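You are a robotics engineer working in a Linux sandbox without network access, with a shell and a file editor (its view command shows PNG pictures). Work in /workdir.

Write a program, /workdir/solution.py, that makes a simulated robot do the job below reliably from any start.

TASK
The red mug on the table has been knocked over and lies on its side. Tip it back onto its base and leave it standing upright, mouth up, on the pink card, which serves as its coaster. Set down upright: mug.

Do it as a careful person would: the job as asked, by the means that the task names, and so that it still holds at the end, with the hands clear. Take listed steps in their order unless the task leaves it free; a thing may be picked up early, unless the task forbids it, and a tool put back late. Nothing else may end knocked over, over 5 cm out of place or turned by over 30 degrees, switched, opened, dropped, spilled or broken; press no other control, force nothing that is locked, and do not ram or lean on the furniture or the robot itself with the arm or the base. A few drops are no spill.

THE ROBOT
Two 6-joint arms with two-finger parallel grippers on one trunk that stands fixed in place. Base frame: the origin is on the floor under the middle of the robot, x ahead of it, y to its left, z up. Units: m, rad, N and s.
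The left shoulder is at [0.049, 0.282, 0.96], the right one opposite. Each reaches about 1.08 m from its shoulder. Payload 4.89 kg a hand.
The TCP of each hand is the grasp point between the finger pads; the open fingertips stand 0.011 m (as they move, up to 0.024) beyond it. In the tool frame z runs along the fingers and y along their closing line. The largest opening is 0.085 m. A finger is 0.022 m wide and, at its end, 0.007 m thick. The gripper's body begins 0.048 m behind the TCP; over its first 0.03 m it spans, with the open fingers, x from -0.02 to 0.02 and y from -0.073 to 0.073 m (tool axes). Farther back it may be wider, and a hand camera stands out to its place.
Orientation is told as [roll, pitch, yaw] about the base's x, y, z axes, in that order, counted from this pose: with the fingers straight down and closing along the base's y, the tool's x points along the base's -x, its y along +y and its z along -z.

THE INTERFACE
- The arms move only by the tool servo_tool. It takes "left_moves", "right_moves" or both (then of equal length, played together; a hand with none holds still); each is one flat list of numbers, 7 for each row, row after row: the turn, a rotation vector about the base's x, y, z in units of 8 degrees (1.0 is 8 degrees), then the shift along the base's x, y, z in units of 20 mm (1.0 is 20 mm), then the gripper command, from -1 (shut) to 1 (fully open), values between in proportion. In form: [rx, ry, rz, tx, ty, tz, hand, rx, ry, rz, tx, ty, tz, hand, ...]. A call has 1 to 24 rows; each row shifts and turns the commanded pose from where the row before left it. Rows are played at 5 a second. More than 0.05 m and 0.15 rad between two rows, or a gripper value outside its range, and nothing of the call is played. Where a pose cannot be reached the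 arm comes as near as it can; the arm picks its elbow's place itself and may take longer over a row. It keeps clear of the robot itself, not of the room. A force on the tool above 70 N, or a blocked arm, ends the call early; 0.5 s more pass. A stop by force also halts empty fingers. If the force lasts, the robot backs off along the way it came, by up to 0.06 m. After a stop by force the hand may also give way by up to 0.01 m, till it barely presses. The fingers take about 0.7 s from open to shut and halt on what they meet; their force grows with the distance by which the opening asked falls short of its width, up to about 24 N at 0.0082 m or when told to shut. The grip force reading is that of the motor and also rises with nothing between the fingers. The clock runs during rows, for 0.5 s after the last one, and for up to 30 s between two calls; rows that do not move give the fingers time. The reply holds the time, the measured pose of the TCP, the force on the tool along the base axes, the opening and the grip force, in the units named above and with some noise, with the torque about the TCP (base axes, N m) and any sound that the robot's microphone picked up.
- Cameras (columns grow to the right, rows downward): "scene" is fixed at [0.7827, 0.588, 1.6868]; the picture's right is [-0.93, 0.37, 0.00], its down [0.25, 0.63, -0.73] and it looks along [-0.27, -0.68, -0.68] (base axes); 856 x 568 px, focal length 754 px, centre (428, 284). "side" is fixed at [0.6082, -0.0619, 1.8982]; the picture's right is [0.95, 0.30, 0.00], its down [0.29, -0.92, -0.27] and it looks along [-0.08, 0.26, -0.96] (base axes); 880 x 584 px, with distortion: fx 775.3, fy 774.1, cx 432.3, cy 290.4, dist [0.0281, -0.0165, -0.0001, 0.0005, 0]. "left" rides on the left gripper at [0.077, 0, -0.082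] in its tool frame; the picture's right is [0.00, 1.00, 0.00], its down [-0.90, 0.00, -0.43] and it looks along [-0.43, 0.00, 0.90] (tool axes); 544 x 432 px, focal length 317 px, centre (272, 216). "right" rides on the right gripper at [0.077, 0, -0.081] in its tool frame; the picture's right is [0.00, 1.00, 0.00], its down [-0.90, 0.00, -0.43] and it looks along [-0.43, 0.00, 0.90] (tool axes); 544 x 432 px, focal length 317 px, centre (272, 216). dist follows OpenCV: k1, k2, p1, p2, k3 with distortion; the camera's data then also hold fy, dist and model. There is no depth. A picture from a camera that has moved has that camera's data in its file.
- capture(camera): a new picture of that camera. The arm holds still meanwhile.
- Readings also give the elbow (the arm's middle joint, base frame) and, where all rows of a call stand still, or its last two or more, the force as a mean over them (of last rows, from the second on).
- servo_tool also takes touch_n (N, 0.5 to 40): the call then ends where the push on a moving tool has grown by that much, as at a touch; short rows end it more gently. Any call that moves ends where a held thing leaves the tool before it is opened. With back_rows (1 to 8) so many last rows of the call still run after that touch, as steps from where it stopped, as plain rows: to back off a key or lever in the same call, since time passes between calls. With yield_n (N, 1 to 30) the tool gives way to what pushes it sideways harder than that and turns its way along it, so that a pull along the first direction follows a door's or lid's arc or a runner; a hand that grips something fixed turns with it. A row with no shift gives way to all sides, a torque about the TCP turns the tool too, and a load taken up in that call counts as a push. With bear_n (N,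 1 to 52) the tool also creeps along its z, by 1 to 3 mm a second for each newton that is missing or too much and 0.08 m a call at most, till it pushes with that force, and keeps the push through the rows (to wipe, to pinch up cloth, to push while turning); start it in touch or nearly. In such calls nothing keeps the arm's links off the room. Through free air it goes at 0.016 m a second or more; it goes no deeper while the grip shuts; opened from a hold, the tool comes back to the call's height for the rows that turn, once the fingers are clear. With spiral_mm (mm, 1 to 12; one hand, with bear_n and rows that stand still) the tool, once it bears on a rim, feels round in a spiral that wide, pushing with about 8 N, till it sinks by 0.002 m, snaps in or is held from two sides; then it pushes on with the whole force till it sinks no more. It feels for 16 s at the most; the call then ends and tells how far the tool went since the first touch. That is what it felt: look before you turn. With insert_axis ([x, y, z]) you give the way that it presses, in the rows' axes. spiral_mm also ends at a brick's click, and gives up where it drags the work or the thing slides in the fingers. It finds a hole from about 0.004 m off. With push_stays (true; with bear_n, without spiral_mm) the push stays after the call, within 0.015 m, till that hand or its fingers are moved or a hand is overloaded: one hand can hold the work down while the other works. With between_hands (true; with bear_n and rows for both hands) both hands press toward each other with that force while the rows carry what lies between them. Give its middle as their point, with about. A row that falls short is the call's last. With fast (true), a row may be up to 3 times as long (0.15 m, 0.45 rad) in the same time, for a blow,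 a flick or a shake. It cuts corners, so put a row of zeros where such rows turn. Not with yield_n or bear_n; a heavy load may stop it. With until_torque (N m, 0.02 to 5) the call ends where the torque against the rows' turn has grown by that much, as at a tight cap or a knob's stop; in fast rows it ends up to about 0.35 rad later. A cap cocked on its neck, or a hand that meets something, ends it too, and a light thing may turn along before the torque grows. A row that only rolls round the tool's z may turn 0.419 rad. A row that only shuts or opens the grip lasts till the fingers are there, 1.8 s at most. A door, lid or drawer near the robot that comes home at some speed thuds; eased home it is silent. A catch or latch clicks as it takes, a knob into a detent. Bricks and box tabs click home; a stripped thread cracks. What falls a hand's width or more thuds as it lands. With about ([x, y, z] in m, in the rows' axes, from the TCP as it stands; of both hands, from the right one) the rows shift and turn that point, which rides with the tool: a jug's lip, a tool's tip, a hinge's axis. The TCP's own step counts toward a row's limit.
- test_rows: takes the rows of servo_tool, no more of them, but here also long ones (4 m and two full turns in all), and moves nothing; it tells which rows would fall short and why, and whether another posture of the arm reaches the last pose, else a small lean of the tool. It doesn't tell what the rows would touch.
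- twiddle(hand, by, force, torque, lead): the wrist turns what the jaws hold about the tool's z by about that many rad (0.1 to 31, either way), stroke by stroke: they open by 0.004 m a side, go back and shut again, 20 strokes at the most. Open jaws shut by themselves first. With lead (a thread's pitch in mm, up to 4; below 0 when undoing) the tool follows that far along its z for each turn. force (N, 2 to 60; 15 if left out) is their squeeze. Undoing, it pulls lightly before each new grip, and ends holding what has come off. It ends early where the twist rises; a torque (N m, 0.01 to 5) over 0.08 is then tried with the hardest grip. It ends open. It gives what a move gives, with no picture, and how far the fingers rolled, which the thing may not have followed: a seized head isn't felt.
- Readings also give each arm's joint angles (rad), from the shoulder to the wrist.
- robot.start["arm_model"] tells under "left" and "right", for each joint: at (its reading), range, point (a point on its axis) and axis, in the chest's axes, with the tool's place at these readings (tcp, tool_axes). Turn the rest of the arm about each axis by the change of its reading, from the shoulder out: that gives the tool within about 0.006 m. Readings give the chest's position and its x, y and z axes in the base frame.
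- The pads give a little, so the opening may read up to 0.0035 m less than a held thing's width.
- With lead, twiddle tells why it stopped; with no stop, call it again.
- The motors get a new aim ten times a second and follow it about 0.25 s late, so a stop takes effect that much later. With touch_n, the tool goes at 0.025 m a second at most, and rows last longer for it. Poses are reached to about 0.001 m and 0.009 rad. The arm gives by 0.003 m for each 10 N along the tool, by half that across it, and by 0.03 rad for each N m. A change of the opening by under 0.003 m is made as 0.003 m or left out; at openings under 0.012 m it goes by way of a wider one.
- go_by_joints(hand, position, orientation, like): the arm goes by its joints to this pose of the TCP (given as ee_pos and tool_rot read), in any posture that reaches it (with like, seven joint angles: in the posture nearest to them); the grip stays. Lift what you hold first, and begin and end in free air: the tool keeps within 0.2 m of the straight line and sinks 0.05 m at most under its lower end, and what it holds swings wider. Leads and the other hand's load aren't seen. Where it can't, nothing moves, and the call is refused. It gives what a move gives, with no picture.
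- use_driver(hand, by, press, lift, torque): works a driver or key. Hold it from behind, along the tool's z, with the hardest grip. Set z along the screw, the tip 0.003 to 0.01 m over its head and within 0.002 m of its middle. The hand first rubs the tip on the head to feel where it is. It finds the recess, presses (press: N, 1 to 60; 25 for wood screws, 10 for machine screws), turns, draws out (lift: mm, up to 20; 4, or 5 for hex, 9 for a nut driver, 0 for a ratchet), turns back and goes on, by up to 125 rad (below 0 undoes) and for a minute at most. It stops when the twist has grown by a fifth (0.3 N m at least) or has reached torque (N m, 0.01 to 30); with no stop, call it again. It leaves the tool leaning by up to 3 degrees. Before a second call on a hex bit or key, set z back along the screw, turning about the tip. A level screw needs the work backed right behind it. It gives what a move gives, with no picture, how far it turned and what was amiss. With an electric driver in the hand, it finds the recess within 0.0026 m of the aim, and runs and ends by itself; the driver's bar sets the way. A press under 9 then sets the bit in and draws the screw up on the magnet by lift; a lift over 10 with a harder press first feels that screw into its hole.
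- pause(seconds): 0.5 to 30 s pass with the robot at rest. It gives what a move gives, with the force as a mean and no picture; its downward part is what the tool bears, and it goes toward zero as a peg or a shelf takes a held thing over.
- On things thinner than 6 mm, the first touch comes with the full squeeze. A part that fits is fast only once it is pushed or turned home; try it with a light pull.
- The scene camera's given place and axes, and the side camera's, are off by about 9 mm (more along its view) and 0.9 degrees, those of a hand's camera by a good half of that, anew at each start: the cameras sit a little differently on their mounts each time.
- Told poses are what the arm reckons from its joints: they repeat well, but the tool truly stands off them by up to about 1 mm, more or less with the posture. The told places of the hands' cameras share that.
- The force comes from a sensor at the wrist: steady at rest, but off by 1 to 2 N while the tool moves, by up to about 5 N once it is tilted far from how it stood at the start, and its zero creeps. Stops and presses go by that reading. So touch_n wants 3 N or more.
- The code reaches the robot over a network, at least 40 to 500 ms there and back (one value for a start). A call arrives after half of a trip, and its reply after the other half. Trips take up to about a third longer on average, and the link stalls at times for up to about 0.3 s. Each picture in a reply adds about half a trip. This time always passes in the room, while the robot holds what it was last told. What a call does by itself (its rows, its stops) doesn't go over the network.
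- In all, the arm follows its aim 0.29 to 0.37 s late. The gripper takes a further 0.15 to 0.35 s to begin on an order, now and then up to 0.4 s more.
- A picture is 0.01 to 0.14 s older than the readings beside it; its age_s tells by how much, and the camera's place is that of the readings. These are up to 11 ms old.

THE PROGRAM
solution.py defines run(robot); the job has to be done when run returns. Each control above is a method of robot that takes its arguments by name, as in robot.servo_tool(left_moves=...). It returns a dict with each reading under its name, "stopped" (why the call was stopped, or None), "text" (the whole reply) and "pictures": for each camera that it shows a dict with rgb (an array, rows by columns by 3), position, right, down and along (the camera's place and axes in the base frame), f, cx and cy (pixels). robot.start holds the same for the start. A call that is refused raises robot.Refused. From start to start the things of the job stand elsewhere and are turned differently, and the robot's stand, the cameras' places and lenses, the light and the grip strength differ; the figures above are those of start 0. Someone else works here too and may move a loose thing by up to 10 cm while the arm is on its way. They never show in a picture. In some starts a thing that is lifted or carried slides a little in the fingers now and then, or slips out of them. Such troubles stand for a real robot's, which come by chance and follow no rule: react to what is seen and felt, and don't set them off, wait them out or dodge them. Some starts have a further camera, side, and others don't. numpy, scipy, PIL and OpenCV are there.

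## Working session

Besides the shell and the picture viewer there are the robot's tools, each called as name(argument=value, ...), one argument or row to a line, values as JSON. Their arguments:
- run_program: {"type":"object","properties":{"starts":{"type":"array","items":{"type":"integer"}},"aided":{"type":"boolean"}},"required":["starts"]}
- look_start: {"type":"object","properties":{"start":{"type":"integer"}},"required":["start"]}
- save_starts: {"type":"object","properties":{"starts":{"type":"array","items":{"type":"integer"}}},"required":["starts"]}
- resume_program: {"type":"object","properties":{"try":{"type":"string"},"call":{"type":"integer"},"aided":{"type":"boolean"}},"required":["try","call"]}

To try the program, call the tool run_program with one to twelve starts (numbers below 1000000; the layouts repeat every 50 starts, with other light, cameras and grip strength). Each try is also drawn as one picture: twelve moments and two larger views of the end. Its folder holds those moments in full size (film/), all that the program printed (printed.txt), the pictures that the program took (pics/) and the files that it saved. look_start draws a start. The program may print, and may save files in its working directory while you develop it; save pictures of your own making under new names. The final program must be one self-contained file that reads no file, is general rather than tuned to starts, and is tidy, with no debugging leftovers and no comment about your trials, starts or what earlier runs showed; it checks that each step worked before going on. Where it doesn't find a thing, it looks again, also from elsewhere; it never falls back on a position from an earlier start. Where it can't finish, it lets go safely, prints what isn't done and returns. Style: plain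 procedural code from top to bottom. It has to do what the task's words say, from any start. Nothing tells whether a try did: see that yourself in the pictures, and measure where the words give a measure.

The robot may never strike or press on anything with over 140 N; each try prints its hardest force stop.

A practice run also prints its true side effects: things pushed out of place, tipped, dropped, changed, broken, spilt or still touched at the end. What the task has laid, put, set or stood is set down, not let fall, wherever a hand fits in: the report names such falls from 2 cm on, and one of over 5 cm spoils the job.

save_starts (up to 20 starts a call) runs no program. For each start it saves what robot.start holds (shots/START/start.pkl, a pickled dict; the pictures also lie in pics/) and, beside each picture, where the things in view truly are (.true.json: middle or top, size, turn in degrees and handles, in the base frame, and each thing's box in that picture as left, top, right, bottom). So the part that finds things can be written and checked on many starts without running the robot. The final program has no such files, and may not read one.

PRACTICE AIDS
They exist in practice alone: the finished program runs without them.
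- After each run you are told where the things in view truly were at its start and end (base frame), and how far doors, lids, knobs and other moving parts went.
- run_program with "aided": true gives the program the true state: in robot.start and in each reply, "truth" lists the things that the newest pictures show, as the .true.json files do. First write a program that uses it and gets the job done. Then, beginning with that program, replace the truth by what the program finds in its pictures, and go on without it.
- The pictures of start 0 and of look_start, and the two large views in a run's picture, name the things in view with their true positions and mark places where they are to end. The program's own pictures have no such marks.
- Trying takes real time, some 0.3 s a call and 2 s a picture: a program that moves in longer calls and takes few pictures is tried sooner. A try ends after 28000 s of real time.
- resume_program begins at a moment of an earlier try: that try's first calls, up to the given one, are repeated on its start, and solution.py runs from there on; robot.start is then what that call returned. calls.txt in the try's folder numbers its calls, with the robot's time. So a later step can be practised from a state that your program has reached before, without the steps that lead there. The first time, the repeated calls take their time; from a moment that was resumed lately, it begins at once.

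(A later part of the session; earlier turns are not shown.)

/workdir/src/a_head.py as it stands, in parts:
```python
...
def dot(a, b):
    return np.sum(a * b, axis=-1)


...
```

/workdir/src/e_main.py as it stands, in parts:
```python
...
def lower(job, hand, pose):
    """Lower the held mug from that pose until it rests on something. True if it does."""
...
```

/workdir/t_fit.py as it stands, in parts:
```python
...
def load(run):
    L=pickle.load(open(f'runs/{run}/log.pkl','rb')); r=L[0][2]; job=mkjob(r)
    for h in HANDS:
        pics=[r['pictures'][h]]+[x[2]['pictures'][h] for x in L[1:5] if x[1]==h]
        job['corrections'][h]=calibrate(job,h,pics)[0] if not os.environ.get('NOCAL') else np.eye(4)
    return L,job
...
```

run_program(
  starts=[1,2,3,4],
  aided=true,
)

```text
start 1: the program ran to its end; ended at 88 s after 77 calls; force stops 0; side effects: none; picture: runs/010_start1/film.png
truly, at the start (base frame, m): mug middle [0.748, -0.016, 0.851], turned -73.0 degrees; job card top [0.479, 0.005, 0.822], turned 36.0 degrees; glue bottle middle [0.696, -0.364, 0.907], turned -145.0 degrees; pronged insert middle [0.58, -0.085, 0.856], slid to 0.0 (shut 0.0, open 0.009); leg block middle [0.58, -0.085, 0.835], turned 135.0 degrees
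truly, at the end (base frame, m): mug middle [0.463, 0.016, 0.87], turned 139.0 degrees; job card top [0.479, 0.005, 0.822], turned 36.0 degrees; pronged insert middle [0.58, -0.085, 0.856], slid to 0.0 (shut 0.0, open 0.009); leg block middle [0.58, -0.085, 0.835], turned 135.0 degrees; job card middle [0.479, 0.005, 0.821], turned -139.0 degrees; glue bottle middle [0.696, -0.364, 0.907], turned -145.0 degrees
truly, parts that move: pronged insert slides from 0 (shut) to 9 (open) mm: 0 at the start, 0 to 0 on the way, 0 at the end; third standing dowel slides from 0 (shut) to 12 (open) mm: 0 at the start, 0 to 0 on the way, 0 at the end; second standing dowel slides from 0 (shut) to 12 (open) mm: 0 at the start, 0 to 0 on the way, 0 at the end
Done: the mug stands upright on the card, 2 mm from its middle.

start 2: the program ran to its end; ended at 133 s after 101 calls; force stops 0; side effects: none; picture: runs/010_start2/film.png
truly, at the start (base frame, m): mug middle [0.748, 0.055, 0.851], turned -73.0 degrees; job card top [0.331, 0.064, 0.822], turned -15.0 degrees; pronged insert middle [0.58, -0.014, 0.856], slid to 0.0 (shut 0.0, open 0.009); job card middle [0.331, 0.064, 0.821], turned 170.0 degrees
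truly, at the end (base frame, m): mug middle [0.342, 0.076, 0.87], turned 39.0 degrees; job card top [0.331, 0.064, 0.822], turned -15.0 degrees; job card middle [0.331, 0.064, 0.821], turned 170.0 degrees; pronged insert middle [0.58, -0.014, 0.856], slid to 0.0 (shut 0.0, open 0.009); leg block middle [0.58, -0.014, 0.835], turned 135.0 degrees
truly, parts that move: pronged insert slides from 0 (shut) to 9 (open) mm: 0 at the start, 0 to 0 on the way, 0 at the end; third standing dowel slides from 0 (shut) to 12 (open) mm: 0 at the start, 0 to 0 on the way, 0 at the end; second standing dowel slides from 0 (shut) to 12 (open) mm: 0 at the start, 0 to 0 on the way, 0 at the end; second rail bolt slides from 0 (shut) to 6 (open) mm: 0 at the start, 0 to 0 on the way, 0 at the end
The mug slipped.
Done: the mug stands upright on the card, 2 mm from its middle.

start 3: the program ran to its end; ended at 90 s after 80 calls; force stops 0; side effects: none; picture: runs/010_start3/film.png
truly, at the start (base frame, m): mug middle [0.783, 0.019, 0.851], turned -73.0 degrees; job card top [0.448, 0.143, 0.822], turned -88.0 degrees
truly, at the end (base frame, m): mug middle [0.441, 0.158, 0.87], turned 109.0 degrees; job card top [0.448, 0.143, 0.822], turned -87.0 degrees; job card middle [0.448, 0.143, 0.821], turned 98.0 degrees; pronged insert middle [0.615, -0.05, 0.856], slid to 0.0 (shut 0.0, open 0.009); leg block middle [0.615, -0.05, 0.835], turned 135.0 degrees
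truly, parts that move: pronged insert slides from 0 (shut) to 9 (open) mm: 0 at the start, 0 to 0 on the way, 0 at the end; third standing dowel slides from 0 (shut) to 12 (open) mm: 0 at the start, 0 to 0 on the way, 0 at the end; second standing dowel slides from 0 (shut) to 12 (open) mm: 0 at the start, 0 to 0 on the way, 0 at the end; second rail bolt slides from 0 (shut) to 6 (open) mm: 0 at the start, 0 to 0 on the way, 0 at the end
Done: the mug stands upright on the card, 2 mm from its middle.

start 4: the program ran to its end; ended at 88 s after 71 calls; force stops 0; side effects: none; picture: runs/010_start4/film.png
truly, at the start (base frame, m): mug middle [0.748, 0.055, 0.851], turned -73.0 degrees; job card top [0.39, 0.018, 0.822], turned 76.0 degrees
truly, at the end (base frame, m): mug middle [0.401, 0.036, 0.87], turned 50.0 degrees; job card top [0.39, 0.018, 0.822], turned 76.0 degrees; job card middle [0.39, 0.018, 0.821], turned -99.0 degrees; pronged insert middle [0.58, -0.014, 0.856], slid to 0.0 (shut 0.0, open 0.009); leg block middle [0.58, -0.014, 0.835], turned 135.0 degrees; glue bottle middle [0.696, -0.293, 0.907], turned -145.0 degrees
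truly, parts that move: pronged insert slides from 0 (shut) to 9 (open) mm: 0 at the start, 0 to 0 on the way, 0 at the end; third standing dowel slides from 0 (shut) to 12 (open) mm: 0 at the start, 0 to 0 on the way, 0 at the end; second standing dowel slides from 0 (shut) to 12 (open) mm: 0 at the start, 0 to 0 on the way, 0 at the end; second rail bolt slides from 0 (shut) to 6 (open) mm: 0 at the start, 0 to 0 on the way, 0 at the end; fourth bottom nail slides from 0 (shut) to 12 (open) mm: 0 at the start, 0 to 0 on the way, 0 at the end
Done: the mug stands upright on the card, 4 mm from its middle.
```

```bash
cd /workdir && cat > ev.py <<'EOF'
import sys, pickle, numpy as np
from scipy.spatial.transform import Rotation as R
np.set_printoptions(precision=4, suppress=True, linewidth=200)
def show(run, lo=0, hi=999):
    E=pickle.load(open(f'runs/{run}/events.pkl','rb')); n=0
    for e in E:
        if e[0] in('servo_tool','pause','capture','go_by_joints'):
            n+=1
        if not lo<=n<=hi: continue
        if e[0]=='servo_tool':
            h=e[2][0].split('_')[0]; r=e[3]
            t=[x for x in r.get('truth',[]) if x.get('name')=='mug']
            print(n,f"{r['time_s']:.1f}",h[0],np.round(r[h+'_ee_pos'],3),'F',np.round(r[h+'_contact_force'],1),'T',np.round(r[h+'_torque'],2),'w',r[h+'_gripper_width'],'g',r[h+'_grasp_force'],e[1] or '',(r['stopped'] or '')[-60:], [s for s in r['text'].split('\n') if 'sound' in s.lower()] or '')
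        elif e[0]=='held':
            if e[1] is None: print('   held None'); continue
            g=np.linalg.inv(e[1]); m=e[3]@e[1]
            print('   held: tcp in mug',np.round(g[:3,3]*1000,1),'slant %.1f'%np.degrees(np.arcsin(-g[2,2])),'mug',np.round(m[:3,3],3),'tilt %.1f'%np.degrees(np.arccos(m[2,2])))
        elif e[0]=='find': print('   find',e[1],None if e[2] is None else (e[2][:3,3],'up %.2f'%e[2][2,2]),'table %.4f'%e[3])
        elif e[0]=='plan':
            p=e[1]
            if p is None: print('   plan None')
            else:
                g=p['grip']; print('   plan',p['hand'],'slant %.0f'%np.degrees(np.arcsin(-g[2,2])),'az %.0f'%np.degrees(np.arctan2(-g[1,2],-g[0,2])),'tcp',np.round(g[:3,3]*1000,1),'goal',p['goal'][:3,3],'up %.2f'%p['goal'][2,2],'held' if e[3] else '')
if __name__=='__main__': show(sys.argv[1],*map(int,sys.argv[2:]))
EOF
python ev.py 010_start2 15
```

```text
15 21.4 l [0.374 0.218 1.124] F [ 0.4  1.1 -2.4] T [-0.34  0.13  0.05] w 0.0851 g 0.0   
   find card (array([0.3293, 0.0633, 0.8191]), 'up 1.00') table 0.8171
   plan left slant 15 az -129 tcp [1.2 1.5 3.5] goal [0.3293 0.0633 0.8666] up 1.00 
17 25.8 r [ 0.474 -0.344  1.169] F [-0.3  1.2 -0.9] T [-0.09  0.14  0.12] w 0.0851 g 0.0   
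18 29.5 l [0.595 0.174 1.105] F [-0.7  0.3 -1.5] T [-0.15 -0.07  0.06] w 0.0851 g 0.0   
19 33.2 l [0.747 0.088 0.931] F [-0.4  0.2 -1. ] T [-0.09 -0.06  0.05] w 0.0851 g 0.1   
21 34.4 l [0.75  0.085 0.923] F [-0.4 -0.1 -1.1] T [-0.06 -0.06  0.03] w 0.0851 g 0.0   
22 38.3 l [0.749 0.072 0.859] F [-0.1 -0.2 -1.4] T [-0.05  0.    0.01] w 0.0851 g 0.1 {'touch_n': 5}  
23 40.3 l [0.749 0.072 0.859] F [-1.2  0.7 -0.5] T [-0.07  0.07  0.  ] w 0.0765 g 36.1   
   held: tcp in mug [0.4 0.7 4.6] slant 13.3 mug [0.745 0.07  0.86 ] tilt 90.1
25 41.4 l [0.749 0.071 0.873] F [ 0.5  0.5 -3.5] T [-0.08  0.04  0.  ] w 0.0765 g 35.1   
   held: tcp in mug [0.6 0.8 4.6] slant 13.0 mug [0.745 0.07  0.874] tilt 88.8
28 44.0 l [0.714 0.077 0.886] F [-0.4 -0.2 -4.5] T [-0.02 -0.03  0.04] w 0.0765 g 36.1   
   held: tcp in mug [0.4 0.4 4.5] slant 13.5 mug [0.711 0.074 0.887] tilt 97.2
31 46.5 l [0.68  0.081 0.899] F [ 0.3 -1.1 -0.3] T [-0.08 -0.02  0.02] w 0.0643 g 0.9  ng left the tool; the commanded pose is now the measured one 
32 48.2 l [0.68  0.081 0.899] F [-0.4  0.1 -1.6] T [-0.08  0.03  0.04] w 0.0851 g 0.1   
33 50.7 l [0.7   0.077 0.977] F [ 0.3 -0.1 -1.1] T [-0.05  0.09  0.01] w 0.0851 g 0.1   
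34 55.3 l [0.634 0.29  1.15 ] F [-0.4  0.1 -1.3] T [-0.16 -0.1   0.03] w 0.0851 g 0.2   
36 57.0 l [0.635 0.229 1.15 ] F [-0.3  1.2 -1.3] T [-0.31 -0.09  0.04] w 0.0851 g 0.0   
38 60.1 r [ 0.632 -0.126  1.151] F [-0.6  0.  -0.5] T [ 0.01 -0.04 -0.05] w 0.0851 g 0.1   
40 61.9 r [ 0.634 -0.067  1.152] F [ 0.2 -0.2 -0.6] T [0.01 0.06 0.02] w 0.0851 g 0.0   
   find mug (array([0.6881, 0.0944, 0.8555]), 'up 0.03') table 0.8161
42 65.2 r [ 0.375 -0.151  1.126] F [ 0.2  0.4 -0.6] T [-0.05  0.11  0.09] w 0.0851 g 0.1   
44 66.9 r [ 0.374 -0.089  1.126] F [-0.1 -0.3 -0.7] T [0.05 0.06 0.02] w 0.0851 g 0.1   
46 69.8 l [0.374 0.277 1.123] F [ 0.1  0.9 -1.7] T [-0.25  0.06  0.05] w 0.0851 g 0.0   
48 71.5 l [0.374 0.217 1.124] F [-0.3  1.  -2. ] T [-0.29  0.02  0.1 ] w 0.0851 g 0.1   
   find card (array([0.3292, 0.063 , 0.8191]), 'up 1.00') table 0.8171
   plan left slant 15 az -129 tcp [1.2 1.5 3.5] goal [0.3292 0.063  0.8666] up 1.00 
50 75.8 r [ 0.475 -0.345  1.169] F [-0.9  1.6 -1. ] T [-0.12  0.12  0.08] w 0.0851 g 0.1   
51 79.1 l [0.557 0.177 1.079] F [ 0.1  0.5 -0.9] T [-0.15 -0.01  0.02] w 0.0851 g 0.1   
52 82.4 l [0.682 0.111 0.932] F [-0.7  0.1 -0.3] T [-0.08 -0.14  0.05] w 0.0851 g 0.0   
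54 83.6 l [0.685 0.11  0.923] F [-0.7 -0.1 -0.7] T [-0.06 -0.12  0.03] w 0.0851 g 0.0   
55 87.5 l [0.692 0.097 0.858] F [ 0.7 -0.2 -0.1] T [ 0.    0.05 -0.02] w 0.0851 g 0.1 {'touch_n': 5}  
56 89.3 l [0.692 0.097 0.858] F [ 0.5  0.1 -0.2] T [-0.06  0.08 -0.03] w 0.0765 g 35.9   
   held: tcp in mug [1.2 1.4 3.6] slant 13.3 mug [0.689 0.095 0.86 ] tilt 90.1
58 90.4 l [0.692 0.097 0.872] F [ 0.1 -0.3 -3.5] T [ 0.02 -0.05  0.  ] w 0.0765 g 35.2   
   held: tcp in mug [1.3 1.6 3.6] slant 13.0 mug [0.689 0.095 0.874] tilt 88.9
61 92.8 l [0.649 0.099 0.891] F [ 0.7  0.2 -2.8] T [0.03 0.09 0.  ] w 0.0765 g 36.0   
   held: tcp in mug [1.3 1.4 3.7] slant 13.0 mug [0.647 0.096 0.892] tilt 84.6
64 95.3 l [0.595 0.1   0.9  ] F [ 0.4 -0.3 -2.4] T [0.12 0.05 0.02] w 0.0765 g 35.6   
   held: tcp in mug [1.1 1.1 3.6] slant 13.7 mug [0.594 0.097 0.9  ] tilt 68.0
67 97.9 l [0.545 0.101 0.897] F [ 0.5 -0.8 -2. ] T [0.13 0.06 0.  ] w 0.0765 g 35.6   
   held: tcp in mug [-0.  -0.1  4. ] slant 17.6 mug [0.544 0.099 0.894] tilt 42.5
70 100.5 l [0.482 0.1   0.895] F [ 0.8 -0.4 -1.7] T [0.01 0.08 0.08] w 0.0765 g 35.4   
   held: tcp in mug [-0.  -0.1  4.1] slant 17.7 mug [0.481 0.099 0.892] tilt 17.1
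73 103.1 l [0.418 0.092 0.887] F [ 0.7 -0.6 -1.3] T [-0.04  0.08  0.05] w 0.0765 g 35.6   
   held: tcp in mug [-0.  -0.   4.1] slant 17.5 mug [0.418 0.092 0.883] tilt 0.3
76 105.1 l [0.373 0.077 0.886] F [ 1.4 -0.9 -1.7] T [0.   0.12 0.16] w 0.0765 g 36.1   
   held: tcp in mug [ 0.  -0.   4.1] slant 17.5 mug [0.373 0.077 0.882] tilt 0.3
79 107.0 l [0.329 0.064 0.887] F [ 1.5 -1.  -1.9] T [0.04 0.11 0.19] w 0.0765 g 36.0   
   held: tcp in mug [-0.  -0.1  4. ] slant 17.7 mug [0.329 0.064 0.883] tilt 0.1
82 108.4 l [0.329 0.063 0.881] F [ 1.8 -0.5 -1.8] T [-0.01  0.13  0.21] w 0.0765 g 36.1   
83 110.0 l [0.329 0.063 0.876] F [ 0.4 -0.8 -1.4] T [-0.04  0.06  0.02] w 0.0765 g 35.6 {'touch_n': 4} ose now lies on the row's line, as far along as the tool got 
84 111.5 l [0.329 0.063 0.876] F [ 0.4 -0.8  1.6] T [-0.03  0.05  0.03] w 0.0851 g 0.1   
85 114.0 l [0.331 0.043 0.954] F [ 1.1 -0.3  1. ] T [0.02 0.08 0.1 ] w 0.0851 g 0.0   
86 119.0 l [0.375 0.271 1.129] F [ 0.1  0.3 -1.9] T [-0.22  0.04  0.02] w 0.0851 g 0.0   
88 120.7 l [0.375 0.211 1.127] F [ 0.5  1.  -2.4] T [-0.35  0.13  0.03] w 0.0851 g 0.0   
90 123.5 r [ 0.374 -0.144  1.13 ] F [-0.3  0.3 -0.4] T [-0.05  0.04  0.05] w 0.0851 g 0.1   
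92 125.2 r [ 0.375 -0.085  1.13 ] F [ 0.2  0.1 -0.9] T [0.01 0.11 0.07] w 0.0851 g 0.0   
   find mug (array([0.327 , 0.0633, 0.8674]), 'up 1.00') table 0.8199
94 127.2 r [ 0.375 -0.151  1.13 ] F [-0.1  1.4 -1.4] T [-0.13  0.13  0.11] w 0.0851 g 0.0   
96 129.0 r [ 0.374 -0.09   1.129] F [ 0.  -0.2 -0.8] T [0.04 0.07 0.04] w 0.0851 g 0.0   
98 130.7 l [0.374 0.278 1.128] F [ 0.4  0.1 -2.2] T [-0.2   0.11  0.01] w 0.0851 g 0.1   
100 132.4 l [0.375 0.216 1.128] F [ 0.1  1.  -2.3] T [-0.31  0.08  0.06] w 0.0851 g 0.2   
   find card (array([0.3292, 0.0622, 0.8207]), 'up 1.00') table 0.8187
```

run_program(
  starts=[5,6,7,8,9,10,11,12,13,14,15,16],
  aided=true,
)

```text
start 5: the program ran to its end; ended at 96 s after 74 calls; force stops 0; side effects: none; picture: runs/011_start5/film.png
truly, at the start (base frame, m): mug middle [0.748, -0.016, 0.851], turned -73.0 degrees; job card top [0.448, -0.007, 0.822], turned -114.0 degrees; glue bottle middle [0.696, -0.364, 0.907], turned -145.0 degrees; pronged insert middle [0.58, -0.085, 0.856], slid to 0.0 (shut 0.0, open 0.009); leg block middle [0.58, -0.085, 0.835], turned 135.0 degrees
truly, at the end (base frame, m): mug middle [0.429, 0.004, 0.87], turned 139.0 degrees; job card top [0.448, -0.007, 0.822], turned -114.0 degrees; pronged insert middle [0.58, -0.085, 0.856], slid to 0.0 (shut 0.0, open 0.009); job card middle [0.448, -0.007, 0.821], turned 71.0 degrees; leg block middle [0.58, -0.085, 0.835], turned 135.0 degrees; glue bottle middle [0.696, -0.364, 0.907], turned -145.0 degrees
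truly, parts that move: pronged insert slides from 0 (shut) to 9 (open) mm: 0 at the start, 0 to 0 on the way, 0 at the end; third standing dowel slides from 0 (shut) to 12 (open) mm: 0 at the start, 0 to 0 on the way, 0 at the end; second standing dowel slides from 0 (shut) to 12 (open) mm: 0 at the start, 0 to 0 on the way, 0 at the end; second rail bolt slides from 0 (shut) to 6 (open) mm: 0 at the start, 0 to 0 on the way, 0 at the end
Done: the mug stands upright on the card, 5 mm from its middle.

start 6: the program ran to its end; ended at 87 s after 68 calls; force stops 0; side effects: none; picture: runs/011_start6/film.png
truly, at the start (base frame, m): mug middle [0.783, 0.019, 0.851], turned -73.0 degrees; job card top [0.406, 0.024, 0.822], turned 155.0 degrees; job card middle [0.406, 0.024, 0.821], turned -20.0 degrees
truly, at the end (base frame, m): mug middle [0.418, 0.039, 0.87], turned 50.0 degrees; job card top [0.406, 0.024, 0.822], turned 155.0 degrees; job card middle [0.406, 0.024, 0.821], turned -20.0 degrees; pronged insert middle [0.615, -0.05, 0.856], slid to 0.0 (shut 0.0, open 0.009); leg block middle [0.615, -0.05, 0.835], turned 135.0 degrees
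truly, parts that move: pronged insert slides from 0 (shut) to 9 (open) mm: 0 at the start, 0 to 0 on the way, 0 at the end; third standing dowel slides from 0 (shut) to 12 (open) mm: 0 at the start, 0 to 0 on the way, 0 at the end; second standing dowel slides from 0 (shut) to 12 (open) mm: 0 at the start, 0 to 0 on the way, 0 at the end; second rail bolt slides from 0 (shut) to 6 (open) mm: 0 at the start, 0 to 0 on the way, 0 at the end
Done: the mug stands upright on the card, 2 mm from its middle.

start 7: the program ran to its end; ended at 105 s after 74 calls; force stops 0; side effects: none; picture: runs/011_start7/film.png
truly, at the start (base frame, m): mug middle [0.783, 0.019, 0.851], turned -73.0 degrees; job card top [0.571, 0.204, 0.822], turned 17.0 degrees; pronged insert middle [0.615, -0.05, 0.856], slid to 0.0 (shut 0.0, open 0.009); leg block middle [0.615, -0.05, 0.835], turned 135.0 degrees
truly, at the end (base frame, m): mug middle [0.571, 0.223, 0.87], turned 80.0 degrees; job card top [0.571, 0.204, 0.822], turned 17.0 degrees; pronged insert middle [0.615, -0.05, 0.856], slid to 0.0 (shut 0.0, open 0.009); leg block middle [0.615, -0.05, 0.835], turned 135.0 degrees; job card middle [0.571, 0.204, 0.821], turned -158.0 degrees
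truly, parts that move: pronged insert slides from 0 (shut) to 9 (open) mm: 0 at the start, 0 to 0 on the way, 0 at the end; third standing dowel slides from 0 (shut) to 12 (open) mm: 0 at the start, 0 to 0 on the way, 0 at the end; second standing dowel slides from 0 (shut) to 12 (open) mm: 0 at the start, 0 to 0 on the way, 0 at the end; second rail bolt slides from 0 (shut) to 6 (open) mm: 0 at the start, 0 to 0 on the way, 0 at the end
Done: the mug stands upright on the card, 4 mm from its middle.

start 8: the program ran to its end; ended at 110 s after 74 calls; force stops 0; side effects: none; picture: runs/011_start8/film.png
truly, at the start (base frame, m): mug middle [0.748, 0.055, 0.851], turned -73.0 degrees; job card top [0.596, 0.18, 0.822], turned -18.0 degrees; job card middle [0.596, 0.18, 0.821], turned 167.0 degrees
truly, at the end (base frame, m): mug middle [0.6, 0.196, 0.87], turned 69.0 degrees; job card top [0.596, 0.18, 0.822], turned -18.0 degrees; pronged insert middle [0.58, -0.014, 0.856], slid to 0.0 (shut 0.0, open 0.009); leg block middle [0.58, -0.014, 0.835], turned 135.0 degrees; job card middle [0.596, 0.18, 0.821], turned 167.0 degrees; glue bottle middle [0.696, -0.293, 0.907], turned -145.0 degrees
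truly, parts that move: pronged insert slides from 0 (shut) to 9 (open) mm: 0 at the start, 0 to 0 on the way, 0 at the end; third standing dowel slides from 0 (shut) to 12 (open) mm: 0 at the start, 0 to 0 on the way, 0 at the end; second standing dowel slides from 0 (shut) to 12 (open) mm: 0 at the start, 0 to 0 on the way, 0 at the end; second rail bolt slides from 0 (shut) to 6 (open) mm: 0 at the start, 0 to 0 on the way, 0 at the end
Done: the mug stands upright on the card, 3 mm from its middle.

start 9: the program ran to its end; ended at 107 s after 74 calls; force stops 0; side effects: none; picture: runs/011_start9/film.png
truly, at the start (base frame, m): mug middle [0.819, -0.016, 0.851], turned -73.0 degrees; job card top [0.564, 0.005, 0.822], turned 108.0 degrees
truly, at the end (base frame, m): mug middle [0.546, 0.011, 0.87], turned 159.0 degrees; job card top [0.564, 0.005, 0.822], turned 108.0 degrees; pronged insert middle [0.651, -0.085, 0.856], slid to 0.0 (shut 0.0, open 0.009); leg block middle [0.651, -0.085, 0.835], turned 135.0 degrees; job card middle [0.564, 0.005, 0.821], turned -67.0 degrees; glue bottle middle [0.767, -0.364, 0.907], turned -145.0 degrees
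truly, parts that move: pronged insert slides from 0 (shut) to 9 (open) mm: 0 at the start, 0 to 0 on the way, 0 at the end; third standing dowel slides from 0 (shut) to 12 (open) mm: 0 at the start, 0 to 0 on the way, 0 at the end; second standing dowel slides from 0 (shut) to 12 (open) mm: 0 at the start, 0 to 0 on the way, 0 at the end; second rail bolt slides from 0 (shut) to 6 (open) mm: 0 at the start, 0 to 0 on the way, 0 at the end
Done: the mug stands upright on the card, 1 mm from its middle.

start 10: the program ran to its end; ended at 107 s after 74 calls; force stops 0; side effects: none; picture: runs/011_start10/film.png
truly, at the start (base frame, m): mug middle [0.783, 0.019, 0.851], turned -73.0 degrees; job card top [0.416, 0.109, 0.822], turned 101.0 degrees; pronged insert middle [0.615, -0.05, 0.856], slid to 0.0 (shut 0.0, open 0.009); job card middle [0.416, 0.109, 0.821], turned -74.0 degrees; leg block middle [0.615, -0.05, 0.835], turned 135.0 degrees
truly, at the end (base frame, m): mug middle [0.425, 0.125, 0.87], turned 49.0 degrees; job card top [0.416, 0.109, 0.822], turned 101.0 degrees; job card middle [0.416, 0.109, 0.821], turned -74.0 degrees; pronged insert middle [0.615, -0.05, 0.856], slid to 0.0 (shut 0.0, open 0.009); leg block middle [0.615, -0.05, 0.835], turned 135.0 degrees
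truly, parts that move: pronged insert slides from 0 (shut) to 9 (open) mm: 0 at the start, 0 to 0 on the way, 0 at the end; third standing dowel slides from 0 (shut) to 12 (open) mm: 0 at the start, 0 to 0 on the way, 0 at the end; second standing dowel slides from 0 (shut) to 12 (open) mm: 0 at the start, 0 to 0 on the way, 0 at the end; second rail bolt slides from 0 (shut) to 6 (open) mm: 0 at the start, 0 to 0 on the way, 0 at the end
Done: the mug stands upright on the card, 4 mm from its middle.

start 11: the program ran to its end; ended at 87 s after 74 calls; force stops 0; side effects: none; picture: runs/011_start11/film.png
truly, at the start (base frame, m): mug middle [0.783, 0.019, 0.851], turned -73.0 degrees; job card top [0.535, 0.173, 0.822], turned 72.0 degrees; job card middle [0.535, 0.173, 0.821], turned -103.0 degrees
truly, at the end (base frame, m): mug middle [0.535, 0.191, 0.87], turned 89.0 degrees; job card top [0.535, 0.173, 0.822], turned 72.0 degrees; pronged insert middle [0.615, -0.05, 0.856], slid to 0.0 (shut 0.0, open 0.009); leg block middle [0.615, -0.05, 0.835], turned 135.0 degrees; job card middle [0.535, 0.173, 0.821], turned -103.0 degrees
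truly, parts that move: pronged insert slides from 0 (shut) to 9 (open) mm: 0 at the start, 0 to 0 on the way, 0 at the end; third standing dowel slides from 0 (shut) to 12 (open) mm: 0 at the start, 0 to 0 on the way, 0 at the end; second standing dowel slides from 0 (shut) to 12 (open) mm: 0 at the start, 0 to 0 on the way, 0 at the end; second rail bolt slides from 0 (shut) to 6 (open) mm: 0 at the start, 0 to 0 on the way, 0 at the end
Done: the mug stands upright on the card, 2 mm from its middle.

start 12: the program ran to its end; ended at 100 s after 77 calls; force stops 0; side effects: none; picture: runs/011_start12/film.png
truly, at the start (base frame, m): mug middle [0.819, -0.016, 0.851], turned -73.0 degrees; job card top [0.664, 0.09, 0.822], turned -18.0 degrees; pronged insert middle [0.651, -0.085, 0.856], slid to 0.0 (shut 0.0, open 0.009); leg block middle [0.651, -0.085, 0.835], turned 135.0 degrees
truly, at the end (base frame, m): mug middle [0.644, 0.09, 0.87], turned 169.0 degrees; job card top [0.664, 0.09, 0.822], turned -18.0 degrees; pronged insert middle [0.651, -0.085, 0.856], slid to 0.0 (shut 0.0, open 0.009); leg block middle [0.651, -0.085, 0.835], turned 135.0 degrees; job card middle [0.664, 0.09, 0.821], turned 167.0 degrees; glue bottle middle [0.767, -0.364, 0.907], turned -145.0 degrees
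truly, parts that move: pronged insert slides from 0 (shut) to 9 (open) mm: 0 at the start, 0 to 0 on the way, 0 at the end; third standing dowel slides from 0 (shut) to 12 (open) mm: 0 at the start, 0 to 0 on the way, 0 at the end; second standing dowel slides from 0 (shut) to 12 (open) mm: 0 at the start, 0 to 0 on the way, 0 at the end; second rail bolt slides from 0 (shut) to 6 (open) mm: 0 at the start, 0 to 0 on the way, 0 at the end
Done: the mug stands upright on the card, 4 mm from its middle.

start 13: the program ran to its end; ended at 151 s after 107 calls; force stops 0; side effects: none; picture: runs/011_start13/film.png
truly, at the start (base frame, m): mug middle [0.783, 0.019, 0.851], turned -73.0 degrees; job card top [0.424, 0.069, 0.822], turned 117.0 degrees
truly, at the end (base frame, m): mug middle [0.434, 0.082, 0.87], turned 50.0 degrees; job card top [0.424, 0.069, 0.822], turned 117.0 degrees; job card middle [0.424, 0.069, 0.821], turned -58.0 degrees; pronged insert middle [0.615, -0.05, 0.856], slid to 0.0 (shut 0.0, open 0.009); leg block middle [0.615, -0.05, 0.835], turned 135.0 degrees
truly, parts that move: pronged insert slides from 0 (shut) to 9 (open) mm: 0 at the start, 0 to 0 on the way, 0 at the end; third standing dowel slides from 0 (shut) to 12 (open) mm: 0 at the start, 0 to 0 on the way, 0 at the end; second rail bolt slides from 0 (shut) to 6 (open) mm: 0 at the start, 0 to 0 on the way, 0 at the end; second standing dowel slides from 0 (shut) to 12 (open) mm: 0 at the start, 0 to 0 on the way, 0 at the end
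The mug slipped.
Done: the mug stands upright on the card, 1 mm from its middle.

start 14: the program ran to its end; ended at 111 s after 80 calls; force stops 0; side effects: none; picture: runs/011_start14/film.png
truly, at the start (base frame, m): mug middle [0.783, 0.019, 0.851], turned -73.0 degrees; job card top [0.508, 0.016, 0.822], turned -6.0 degrees; pronged insert middle [0.615, -0.05, 0.856], slid to 0.0 (shut 0.0, open 0.009)
truly, at the end (base frame, m): mug middle [0.488, 0.021, 0.87], turned 160.0 degrees; job card top [0.508, 0.016, 0.822], turned -7.0 degrees; pronged insert middle [0.615, -0.05, 0.856], slid to 0.0 (shut 0.0, open 0.009); leg block middle [0.615, -0.05, 0.835], turned 135.0 degrees; job card middle [0.508, 0.016, 0.821], turned 178.0 degrees; glue bottle middle [0.732, -0.329, 0.907], turned -145.0 degrees
truly, parts that move: pronged insert slides from 0 (shut) to 9 (open) mm: 0 at the start, 0 to 0 on the way, 0 at the end; third standing dowel slides from 0 (shut) to 12 (open) mm: 0 at the start, 0 to 0 on the way, 0 at the end; second standing dowel slides from 0 (shut) to 12 (open) mm: 0 at the start, 0 to 0 on the way, 0 at the end; second rail bolt slides from 0 (shut) to 6 (open) mm: 0 at the start, 0 to 0 on the way, 0 at the end
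Done: the mug stands upright on the card, 3 mm from its middle.

start 15: the program ran to its end; ended at 99 s after 74 calls; force stops 0; side effects: none; picture: runs/011_start15/film.png
truly, at the start (base frame, m): mug middle [0.783, -0.051, 0.851], turned -73.0 degrees; job card top [0.465, 0.028, 0.822], turned 162.0 degrees; job card middle [0.465, 0.028, 0.821], turned -13.0 degrees
truly, at the end (base frame, m): mug middle [0.476, 0.042, 0.87], turned 50.0 degrees; job card top [0.465, 0.028, 0.822], turned 163.0 degrees; pronged insert middle [0.615, -0.12, 0.856], slid to 0.0 (shut 0.0, open 0.009); job card middle [0.465, 0.028, 0.821], turned -12.0 degrees; leg block middle [0.615, -0.12, 0.835], turned 135.0 degrees
truly, parts that move: pronged insert slides from 0 (shut) to 9 (open) mm: 0 at the start, 0 to 0 on the way, 0 at the end; third standing dowel slides from 0 (shut) to 12 (open) mm: 0 at the start, 0 to 0 on the way, 0 at the end; second standing dowel slides from 0 (shut) to 12 (open) mm: 0 at the start, 0 to 0 on the way, 0 at the end; second rail bolt slides from 0 (shut) to 6 (open) mm: 0 at the start, 0 to 0 on the way, 0 at the end
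Done: the mug stands upright on the card, 1 mm from its middle.

start 16: the program ran to its end; ended at 127 s after 105 calls; force stops 0; side effects: none; picture: runs/011_start16/film.png
truly, at the start (base frame, m): mug middle [0.748, 0.055, 0.851], turned -73.0 degrees; job card top [0.481, 0.089, 0.822], turned 102.0 degrees; job card middle [0.481, 0.089, 0.821], turned -73.0 degrees
truly, at the end (base frame, m): mug middle [0.469, 0.102, 0.87], turned 130.0 degrees; job card top [0.481, 0.089, 0.822], turned 102.0 degrees; pronged insert middle [0.58, -0.014, 0.856], slid to 0.0 (shut 0.0, open 0.009); leg block middle [0.58, -0.014, 0.835], turned 135.0 degrees; job card middle [0.481, 0.089, 0.821], turned -73.0 degrees; glue bottle middle [0.696, -0.293, 0.907], turned -145.0 degrees
truly, parts that move: pronged insert slides from 0 (shut) to 9 (open) mm: 0 at the start, 0 to 0 on the way, 0 at the end; third standing dowel slides from 0 (shut) to 12 (open) mm: 0 at the start, 0 to 0 on the way, 0 at the end; second standing dowel slides from 0 (shut) to 12 (open) mm: 0 at the start, 0 to 0 on the way, 0 at the end; second rail bolt slides from 0 (shut) to 6 (open) mm: 0 at the start, 0 to 0 on the way, 0 at the end
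The mug slipped.
Done: the mug stands upright on the card, 2 mm from its middle.
```

```bash
cd /workdir && python ev.py 011_start13 22 48 | cut -c1-190; echo; python ev.py 011_start16 22 54 | cut -c1-190
```

```text
22 40.7 l [0.784 0.035 0.859] F [-0.9  0.2  1.1] T [-0.04 -0.14  0.03] w 0.0853 g 0.0 {'touch_n': 5}  
23 42.7 l [0.784 0.036 0.859] F [-1.6  1.   2.1] T [ 0.   -0.28  0.08] w 0.0765 g 36.3   
   held: tcp in mug [0.5 0.7 3.9] slant 13.5 mug [0.781 0.035 0.86 ] tilt 89.9
25 44.1 l [0.783 0.036 0.879] F [-0.7  1.1  0.3] T [-0.07 -0.08  0.02] w 0.0768 g 35.7   
   held None
27 45.9 l [0.783 0.036 0.879] F [-1.   0.7  0.8] T [-0.03 -0.13  0.04] w 0.0768 g 35.6 {'touch_n': 4} ose now lies on the row's line, as far along as the tool got 
28 47.5 l [0.783 0.036 0.879] F [-0.9  0.3  0.7] T [-0.06 -0.14  0.03] w 0.0853 g 0.1   
29 50.0 l [0.782 0.054 0.956] F [-1.1  0.2  0.4] T [-0.05 -0.17  0.03] w 0.0853 g 0.0   
30 53.8 l [0.771 0.148 1.086] F [-1.4  0.5  1.4] T [-0.05 -0.2   0.06] w 0.0853 g 0.1   
31 57.6 l [0.735 0.246 1.152] F [-1.3  0.4  1.2] T [-0.02 -0.19  0.08] w 0.0853 g 0.0   
33 59.7 l [0.734 0.187 1.15 ] F [-1.3  1.3  1.9] T [-0.1  -0.17  0.08] w 0.0853 g 0.1   
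35 63.2 r [ 0.736 -0.172  1.152] F [ 0.4 -1.5  0.8] T [0.14 0.07 0.03] w 0.0853 g 0.1   
37 65.1 r [ 0.736 -0.114  1.151] F [ 0.5 -1.7  0.5] T [0.19 0.08 0.02] w 0.0853 g 0.0   
   find mug (array([0.7859, 0.0338, 0.8597]), 'up 0.03') table 0.8203
39 69.1 l [0.395 0.282 1.14 ] F [-1.5  0.8  2. ] T [-0.04 -0.24  0.1 ] w 0.0853 g 0.0   
41 71.0 l [0.394 0.223 1.141] F [-1.5  0.7  1.6] T [-0.04 -0.21  0.09] w 0.0853 g 0.1   
43 74.5 r [ 0.396 -0.146  1.141] F [ 0.3 -0.9  0.7] T [ 0.06  0.04 -0.01] w 0.0853 g 0.1   
45 76.4 r [ 0.396 -0.085  1.141] F [ 0.3 -1.   0.6] T [ 0.07  0.03 -0.01] w 0.0853 g 0.1   
   find card (array([0.4235, 0.0676, 0.8232]), 'up 1.00') table 0.8212
   plan left slant 15 az -129 tcp [1.2 1.5 3.5] goal [0.4235 0.0676 0.8707] up 1.00 
47 80.9 r [ 0.491 -0.342  1.181] F [-1.1 -0.1  0.3] T [-0.05 -0.08 -0.15] w 0.0853 g 0.2   
48 84.8 l [0.639 0.16  1.141] F [-1.7  0.2  1.6] T [ 0.   -0.26  0.08] w 0.0853 g 0.1   

22 36.4 l [0.749 0.072 0.858] F [-0.2  0.3  1.1] T [-0.01 -0.07  0.05] w 0.0852 g 0.0 {'touch_n': 5}  
23 38.1 l [0.749 0.072 0.859] F [-1.5  0.7  2.7] T [0.04 0.   0.03] w 0.0764 g 24.2   
   held: tcp in mug [0.7 1.7 4.1] slant 13.0 mug [0.745 0.07  0.861] tilt 90.5
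25 39.2 l [0.747 0.072 0.875] F [-0.3  0.8 -2.5] T [-0.08 -0.09  0.05] w 0.0764 g 23.6   
   held: tcp in mug [0.7 1.7 4. ] slant 13.0 mug [0.743 0.071 0.877] tilt 88.4
28 41.6 l [0.738 0.075 0.883] F [-0.3  0.7 -2.3] T [-0.05 -0.09  0.03] w 0.0764 g 24.1   
   held: tcp in mug [0.5 1.  3.9] slant 13.7 mug [0.735 0.072 0.884] tilt 92.2
31 44.1 l [0.727 0.078 0.892] F [ 0.   0.7 -2.6] T [-0.05 -0.01  0.04] w 0.0764 g 23.9   
   held: tcp in mug [0.6 0.9 3.8] slant 13.7 mug [0.726 0.075 0.894] tilt 93.5
34 46.5 l [0.718 0.082 0.899] F [-0.5  0.4 -3. ] T [-0.02 -0.08  0.06] w 0.0764 g 23.2   
   held: tcp in mug [-0.2 -0.1  3.6] slant 16.7 mug [0.717 0.079 0.899] tilt 88.1
37 48.7 l [0.708 0.083 0.906] F [-0.5  0.4 -2.7] T [-0.01 -0.07  0.06] w 0.0764 g 23.9   
   held: tcp in mug [-0.5 -0.6  3.7] slant 18.5 mug [0.708 0.08  0.905] tilt 84.1
40 50.9 l [0.699 0.086 0.908] F [-0.3  1.2 -0.8] T [ 0.01 -0.15  0.08] w 0.078 g 22.9   
   held: tcp in mug [ 1.5 -1.1 18.1] slant 11.6 mug [0.706 0.069 0.908] tilt 86.2
43 53.3 l [0.681 0.098 0.91 ] F [-0.3 -0.3 -1.7] T [ 0.06 -0.22  0.03] w 0.0772 g 24.1   
   held: tcp in mug [-0.5 -2.9 17.3] slant 15.1 mug [0.689 0.085 0.902] tilt 64.0
46 55.6 l [0.669 0.098 0.911] F [-0.4  0.7 -1.8] T [ 0.   -0.26  0.13] w 0.0772 g 23.8   
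   held: tcp in mug [-0.5 -2.8 17.1] slant 14.8 mug [0.678 0.089 0.899] tilt 51.2
49 57.8 l [0.659 0.098 0.914] F [-0.9  0.3 -1. ] T [ 0.12 -0.36  0.13] w 0.0764 g 24.2   
   held: tcp in mug [-13.  -17.   23.1] slant 50.3 mug [0.637 0.085 0.895] tilt 20.2
51 60.4 l [0.658 0.098 0.896] F [-1.1  0.6 -0.5] T [ 0.09 -0.41  0.17] w 0.076 g 23.8 {'touch_n': 4} ose now lies on the row's line, as far along as the tool got 
52 62.1 l [0.658 0.098 0.896] F [-0.6  0.4  1.4] T [ 0.04 -0.18  0.12] w 0.0852 g 0.1   
53 64.7 l [0.668 0.122 0.972] F [-1.3 -0.3  1.5] T [ 0.11 -0.27  0.08] w 0.0852 g 0.1   
54 67.6 l [0.612 0.306 1.152] F [-0.9  1.  -0.2] T [-0.15 -0.13  0.11] w 0.0852 g 0.1   
```

```bash
cd /workdir && cat > ev2.py <<'EOF'
import sys,glob,pickle,numpy as np
np.set_printoptions(precision=1, suppress=True, linewidth=220)
for pat in sys.argv[1:]:
  for d in sorted(glob.glob(f'runs/{pat}*')):
    E=pickle.load(open(d+'/events.pkl','rb'))
    s='';prev=None
    for e in E:
        if e[0]=='held':
            if e[1] is None: s+=' None'; continue
            g=np.linalg.inv(e[1]); m=e[3]@e[1]
            sl=np.degrees(np.arcsin(-g[2,2])); short=-np.dot(g[:2,3],g[:2,2]/np.linalg.norm(g[:2,2]))*1000
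            cur=np.array([short,g[2,3]*1000,sl])
            if prev is None or np.abs(cur-prev).max()>1.5: s+=' (t%.0f: sh %.1f ax %.1f sl %.0f)'%(np.degrees(np.arccos(m[2,2])),*cur)
            else: s+='.'
            prev=cur
        elif e[0]=='servo_tool' and e[3]['stopped'] and 'left the tool' in e[3]['stopped']: s+=' OUT'; prev=None
        elif e[0]=='plan': s+=' |P' ; prev=None
        elif e[0]=='servo_tool' and e[3]['stopped']: s+=' touch z%.4f'%(e[3]['left_ee_pos'][2])
    print(d[5:],s)
EOF
python ev2.py 010 011
```

```text
010_start1  |P (t90: sh 0.0 ax 4.5 sl 13).... (t80: sh 1.7 ax 4.3 sl 18)...... touch z0.8764
010_start2  |P (t90: sh -0.8 ax 4.6 sl 13).. OUT |P (t90: sh -1.8 ax 3.6 sl 13)... (t43: sh 0.1 ax 4.0 sl 18).... touch z0.8764
010_start3  |P (t91: sh -1.3 ax 5.6 sl 13)............ touch z0.8768
010_start4  |P (t91: sh -1.4 ax 4.9 sl 13)......... touch z0.8767
011_start10  |P (t90: sh -1.8 ax 5.6 sl 13).......... touch z0.8771
011_start11  |P (t91: sh 0.0 ax 5.0 sl 13).......... touch z0.8768
011_start12  |P (t90: sh -2.4 ax 4.4 sl 14). (t90: sh -1.4 ax 4.2 sl 17)......... touch z0.8759
011_start13  |P (t90: sh -0.9 ax 3.9 sl 13) None touch z0.8787 |P (t90: sh -1.0 ax 4.7 sl 13). (t88: sh -0.3 ax 4.7 sl 16)..... (t17: sh 1.5 ax 7.9 sl 21)... touch z0.8825
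011_start14  |P (t90: sh 0.4 ax 6.0 sl 13)............ touch z0.8777
011_start15  |P (t90: sh 0.8 ax 5.1 sl 13)...... (t33: sh 2.7 ax 6.1 sl 17)... touch z0.8782
011_start16  |P (t90: sh -1.7 ax 4.1 sl 13)... (t88: sh 0.2 ax 3.6 sl 17) (t84: sh 0.8 ax 3.7 sl 19) (t86: sh -0.1 ax 18.1 sl 12) (t64: sh 2.6 ax 17.3 sl 15). (t20: sh 21.3 ax 23.1 sl 50) touch z0.8965 |P (t1: sh 5.2 ax 12.7 sl 25)... touch z1.1726
011_start5  |P (t90: sh 0.3 ax 4.2 sl 13)...... (t44: sh 1.8 ax 4.8 sl 16)... touch z0.8770
011_start6  |P (t90: sh -0.0 ax 4.1 sl 13)........ touch z0.8762
011_start7  |P (t90: sh 0.5 ax 5.8 sl 13).......... touch z0.8778
011_start8  |P (t90: sh -1.9 ax 4.1 sl 13)... (t93: sh -4.3 ax 4.1 sl 9) (t78: sh -1.6 ax 4.0 sl 13)..... touch z0.8755
011_start9  |P (t90: sh -2.0 ax 4.8 sl 13).......... touch z0.8766
```

```bash
cd /workdir && python ev.py 011_start16 54 | cut -c1-220; python - <<'EOF'
import pickle
E=pickle.load(open('/workdir/runs/011_start16/events.pkl','rb'))
for e in E:
    if e[0]=='servo_tool' and e[3]['stopped']: print(e[3]['stopped']); print(e[3]['text'][:600])
EOF
ls runs/011_start13/pics | grep png | tr '\n' ' '; ls runs/011_start16/pics | grep png | tr '\n' ' '
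```

```text
54 67.6 l [0.612 0.306 1.152] F [-0.9  1.  -0.2] T [-0.15 -0.13  0.11] w 0.0852 g 0.1   
56 69.2 l [0.611 0.246 1.152] F [-1.   1.8 -0.4] T [-0.27 -0.16  0.13] w 0.0852 g 0.1   
58 72.1 r [ 0.61  -0.11   1.152] F [-0.1  0.3  0.8] T [-0.1  -0.03 -0.01] w 0.0852 g 0.1   
60 73.7 r [ 0.611 -0.05   1.152] F [-0.1 -0.4  0.7] T [-0.01 -0.05 -0.01] w 0.0852 g 0.1   
   find mug (array([0.6157, 0.0643, 0.8683]), 'up 1.00') table 0.8208
62 76.9 r [ 0.429 -0.128  1.145] F [-0.1  0.1  1.1] T [-0.07 -0.04  0.  ] w 0.0852 g 0.1   
64 78.5 r [ 0.428 -0.066  1.145] F [ 0.4 -0.2  0.6] T [-0.01  0.03  0.03] w 0.0852 g 0.0   
66 81.0 l [0.429 0.303 1.145] F [ 0.   1.4 -0.4] T [-0.23 -0.01  0.06] w 0.0852 g 0.0   
68 82.6 l [0.429 0.243 1.145] F [-0.6  1.5 -0.4] T [-0.24 -0.08  0.09] w 0.0852 g 0.0   
   find card (array([0.4799, 0.0882, 0.8222]), 'up 1.00') table 0.8202
   plan right slant 25 az 140 tcp [-2.1  1.7  7.3] goal [0.4799 0.0882 0.8697] up 1.00 
70 85.7 l [0.5   0.358 1.173] F [-1.4  1.3  0. ] T [-0.17 -0.18  0.25] w 0.0852 g 0.0   
71 90.6 r [0.611 0.043 0.953] F [-0.1  0.8  1. ] T [-0.23  0.03 -0.04] w 0.0852 g 0.0   
73 91.7 r [0.614 0.046 0.944] F [-0.4  0.3  1.3] T [-0.23  0.02 -0.05] w 0.0852 g 0.1   
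74 95.5 r [0.617 0.06  0.882] F [-0.7  0.5  1.5] T [-0.27  0.   -0.1 ] w 0.0852 g 0.0 {'touch_n': 5}  
75 97.2 r [0.617 0.06  0.882] F [-1.5  1.5  3.6] T [-0.31 -0.04 -0.05] w 0.0788 g 23.6   
   held: tcp in mug [-4.   3.3 12.7] slant 25.4 mug [0.618 0.065 0.869] tilt 0.8
77 98.2 r [0.615 0.059 0.899] F [-0.7  0.3 -1.5] T [-0.29  0.   -0.12] w 0.0788 g 23.5   
   held: tcp in mug [-4.   3.3 12.7] slant 25.3 mug [0.616 0.064 0.886] tilt 0.2
80 100.2 r [0.551 0.084 0.898] F [ 0.1  0.1 -2. ] T [-0.2   0.02  0.  ] w 0.0788 g 24.0   
   held: tcp in mug [-4.1  3.3 12.7] slant 25.4 mug [0.552 0.089 0.885] tilt 0.1
83 102.4 r [0.48  0.083 0.898] F [ 0.2  1.3 -1.5] T [-0.33  0.01  0.01] w 0.0788 g 23.8   
   held: tcp in mug [-4.   3.3 12.7] slant 25.4 mug [0.48  0.088 0.886] tilt 0.1
86 103.6 r [0.479 0.083 0.892] F [-0.1  0.6 -1.8] T [-0.27  0.01 -0.01] w 0.0788 g 23.5   
87 105.4 r [0.479 0.083 0.885] F [-0.4  0.7 -1.3] T [-0.31 -0.02 -0.07] w 0.0788 g 23.7 {'touch_n': 4} ose now lies on the row's line, as far along as the tool got 
88 107.1 r [0.479 0.083 0.885] F [-0.4  0.5  1.4] T [-0.22 -0.01 -0.06] w 0.0852 g 0.0   
89 109.6 r [0.479 0.064 0.962] F [-0.2  0.7  1.1] T [-0.23 -0.01 -0.04] w 0.0852 g 0.1   
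90 114.3 r [ 0.431 -0.127  1.151] F [ 0.3 -0.3  0.9] T [-0.03  0.02  0.02] w 0.0852 g 0.1   
92 116.0 r [ 0.43  -0.066  1.151] F [0.  0.4 1.5] T [-0.17 -0.02  0.01] w 0.0852 g 0.1   
94 117.8 l [0.432 0.292 1.151] F [-0.6  1.7 -0.2] T [-0.24 -0.09  0.1 ] w 0.0852 g 0.0   
96 119.5 l [0.432 0.232 1.151] F [-1.1  2.1 -0.6] T [-0.36 -0.15  0.15] w 0.0852 g 0.1   
   find mug (array([0.4795, 0.0868, 0.8706]), 'up 1.00') table 0.8231
98 121.6 l [0.429 0.304 1.147] F [-0.6  0.8 -0.7] T [-0.17 -0.11  0.09] w 0.0852 g 0.0   
100 123.5 l [0.43  0.244 1.146] F [-0.9  1.8 -0.5] T [-0.28 -0.13  0.12] w 0.0852 g 0.1   
102 125.1 r [ 0.429 -0.127  1.147] F [0.5 0.  0.6] T [-0.04  0.05  0.03] w 0.0852 g 0.2   
104 126.8 r [ 0.428 -0.067  1.147] F [ 0.   0.  -0.2] T [ 0.   -0.03  0.  ] w 0.0852 g 0.1   
   find card (array([0.4799, 0.0884, 0.8209]), 'up 1.00') table 0.8189
stopped in row 9 (left hand): the force on the tool changed by as much as was asked; the commanded pose now lies on the row's line, as far along as the tool got
time_s: 60.4
left_ee_pos: [0.6583, 0.0977, 0.8965]
left_tool_rot: [-0.398, 0.794, -0.033]
left_contact_force: [-1.1, 0.6, -0.5]
left_torque: [0.09, -0.41, 0.17]
left_gripper_width: 0.076
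left_grasp_force: 23.8
left_joint angles: [0.129, 0.902, 0.0, 0.93, 1.07, 1.105, 0.075]
left_elbow: [0.3899, 0.37, 1.2231]
right_ee_pos: [0.499, -0.3416, 1.1873]
right_tool_rot: [0.89, 0.152, 0.267]
right_contact_force: [0.3, 0.8, 0.5]
right_torque: [-0.15, 0.01, 0.06]
right_gripper_width: 0.0852
right_grasp_force: 0.0
right_joint angles: [-0.449, 0.089, 0.0, 1.422, 0.761, 1.019, -0.866]
right_elbow: [0.097, -
stopped in row 6 (right hand): the force on the tool changed by as much as was asked; the commanded pose now lies on the row's line, as far along as the tool got
time_s: 105.4
left_ee_pos: [0.5004, 0.3574, 1.1726]
left_tool_rot: [-0.667, 0.203, -0.204]
left_contact_force: [-1.1, 1.5, 0.2]
left_torque: [-0.18, -0.16, 0.23]
left_gripper_width: 0.0852
left_grasp_force: 0.0
left_joint angles: [-0.412, 0.047, 0.0, 1.452, 0.937, 1.145, -0.67]
left_elbow: [0.0812, 0.4219, 1.385]
right_ee_pos: [0.4794, 0.0831, 0.8846]
right_tool_rot: [0.02, 1.129, -1.547]
right_contact_force: [-0.4, 0.7, -1.3]
right_torque: [-0.31, -0.02, -0.07]
right_gripper_width: 0.0788
right_grasp_force: 23.7
right_joint angles: [0.328, 0.66, 0.0, 2.101, 3.355, 0.543, 2.229]
right_elbow: [
000_left.png 000_right.png 000_scene.png 000_side.png 002_left.png 005_left.png 007_right.png 010_right.png 012_left.png 015_left.png 017_right.png 020_right.png 025_left.png 031_left.png 033_left.png 041_left.png 043_left.png 046_right.png 048_right.png 051_left.png 053_left.png 056_right.png 058_right.png 064_left.png 069_left.png 071_left.png 072_right.png 075_left.png 076_right.png 078_left.png 079_right.png 082_left.png 083_right.png 085_left.png 086_right.png 089_left.png 090_right.png 092_left.png 093_right.png 095_left.png 096_right.png 099_left.png 100_right.png 102_left.png 103_right.png 105_left.png 106_right.png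 114_left.png 116_left.png 118_right.png 120_right.png 123_left.png 125_left.png 127_right.png 129_right.png 000_left.png 000_right.png 000_scene.png 000_side.png 002_left.png 004_left.png 007_right.png 009_right.png 012_left.png 014_left.png 016_right.png 019_right.png 024_left.png 030_left.png 032_left.png 033_right.png 035_left.png 036_right.png 039_left.png 040_right.png 042_left.png 043_right.png 045_left.png 046_right.png 049_left.png 050_right.png 052_left.png 053_right.png 055_left.png 056_right.png 059_left.png 065_left.png 067_left.png 070_right.png 072_right.png 074_right.png 077_right.png 079_left.png 081_left.png 085_right.png 091_right.png 093_right.png 094_left.png 096_right.png 097_left.png 100_right.png 101_left.png 108_right.png 111_right.png 113_left.png 115_left.png 117_left.png 120_left.png 122_right.png 124_right.png 
```

```bash
cd /workdir && python - <<'EOF'
from PIL import Image
fs=['011_start13/pics/031_left','011_start13/pics/033_left','011_start16/pics/042_left','011_start16/pics/045_left','011_start16/pics/052_left','011_start16/pics/055_left']
ims=[Image.open(f'runs/{f}.png').convert('RGB') for f in fs]
W,H=ims[0].size
s=Image.new('RGB',(3*W,2*H))
for k,i in enumerate(ims): s.paste(i,((k%3)*W,(k//3)*H))
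s.save('view/m.png')
EOF
```

```text
(no output)
```

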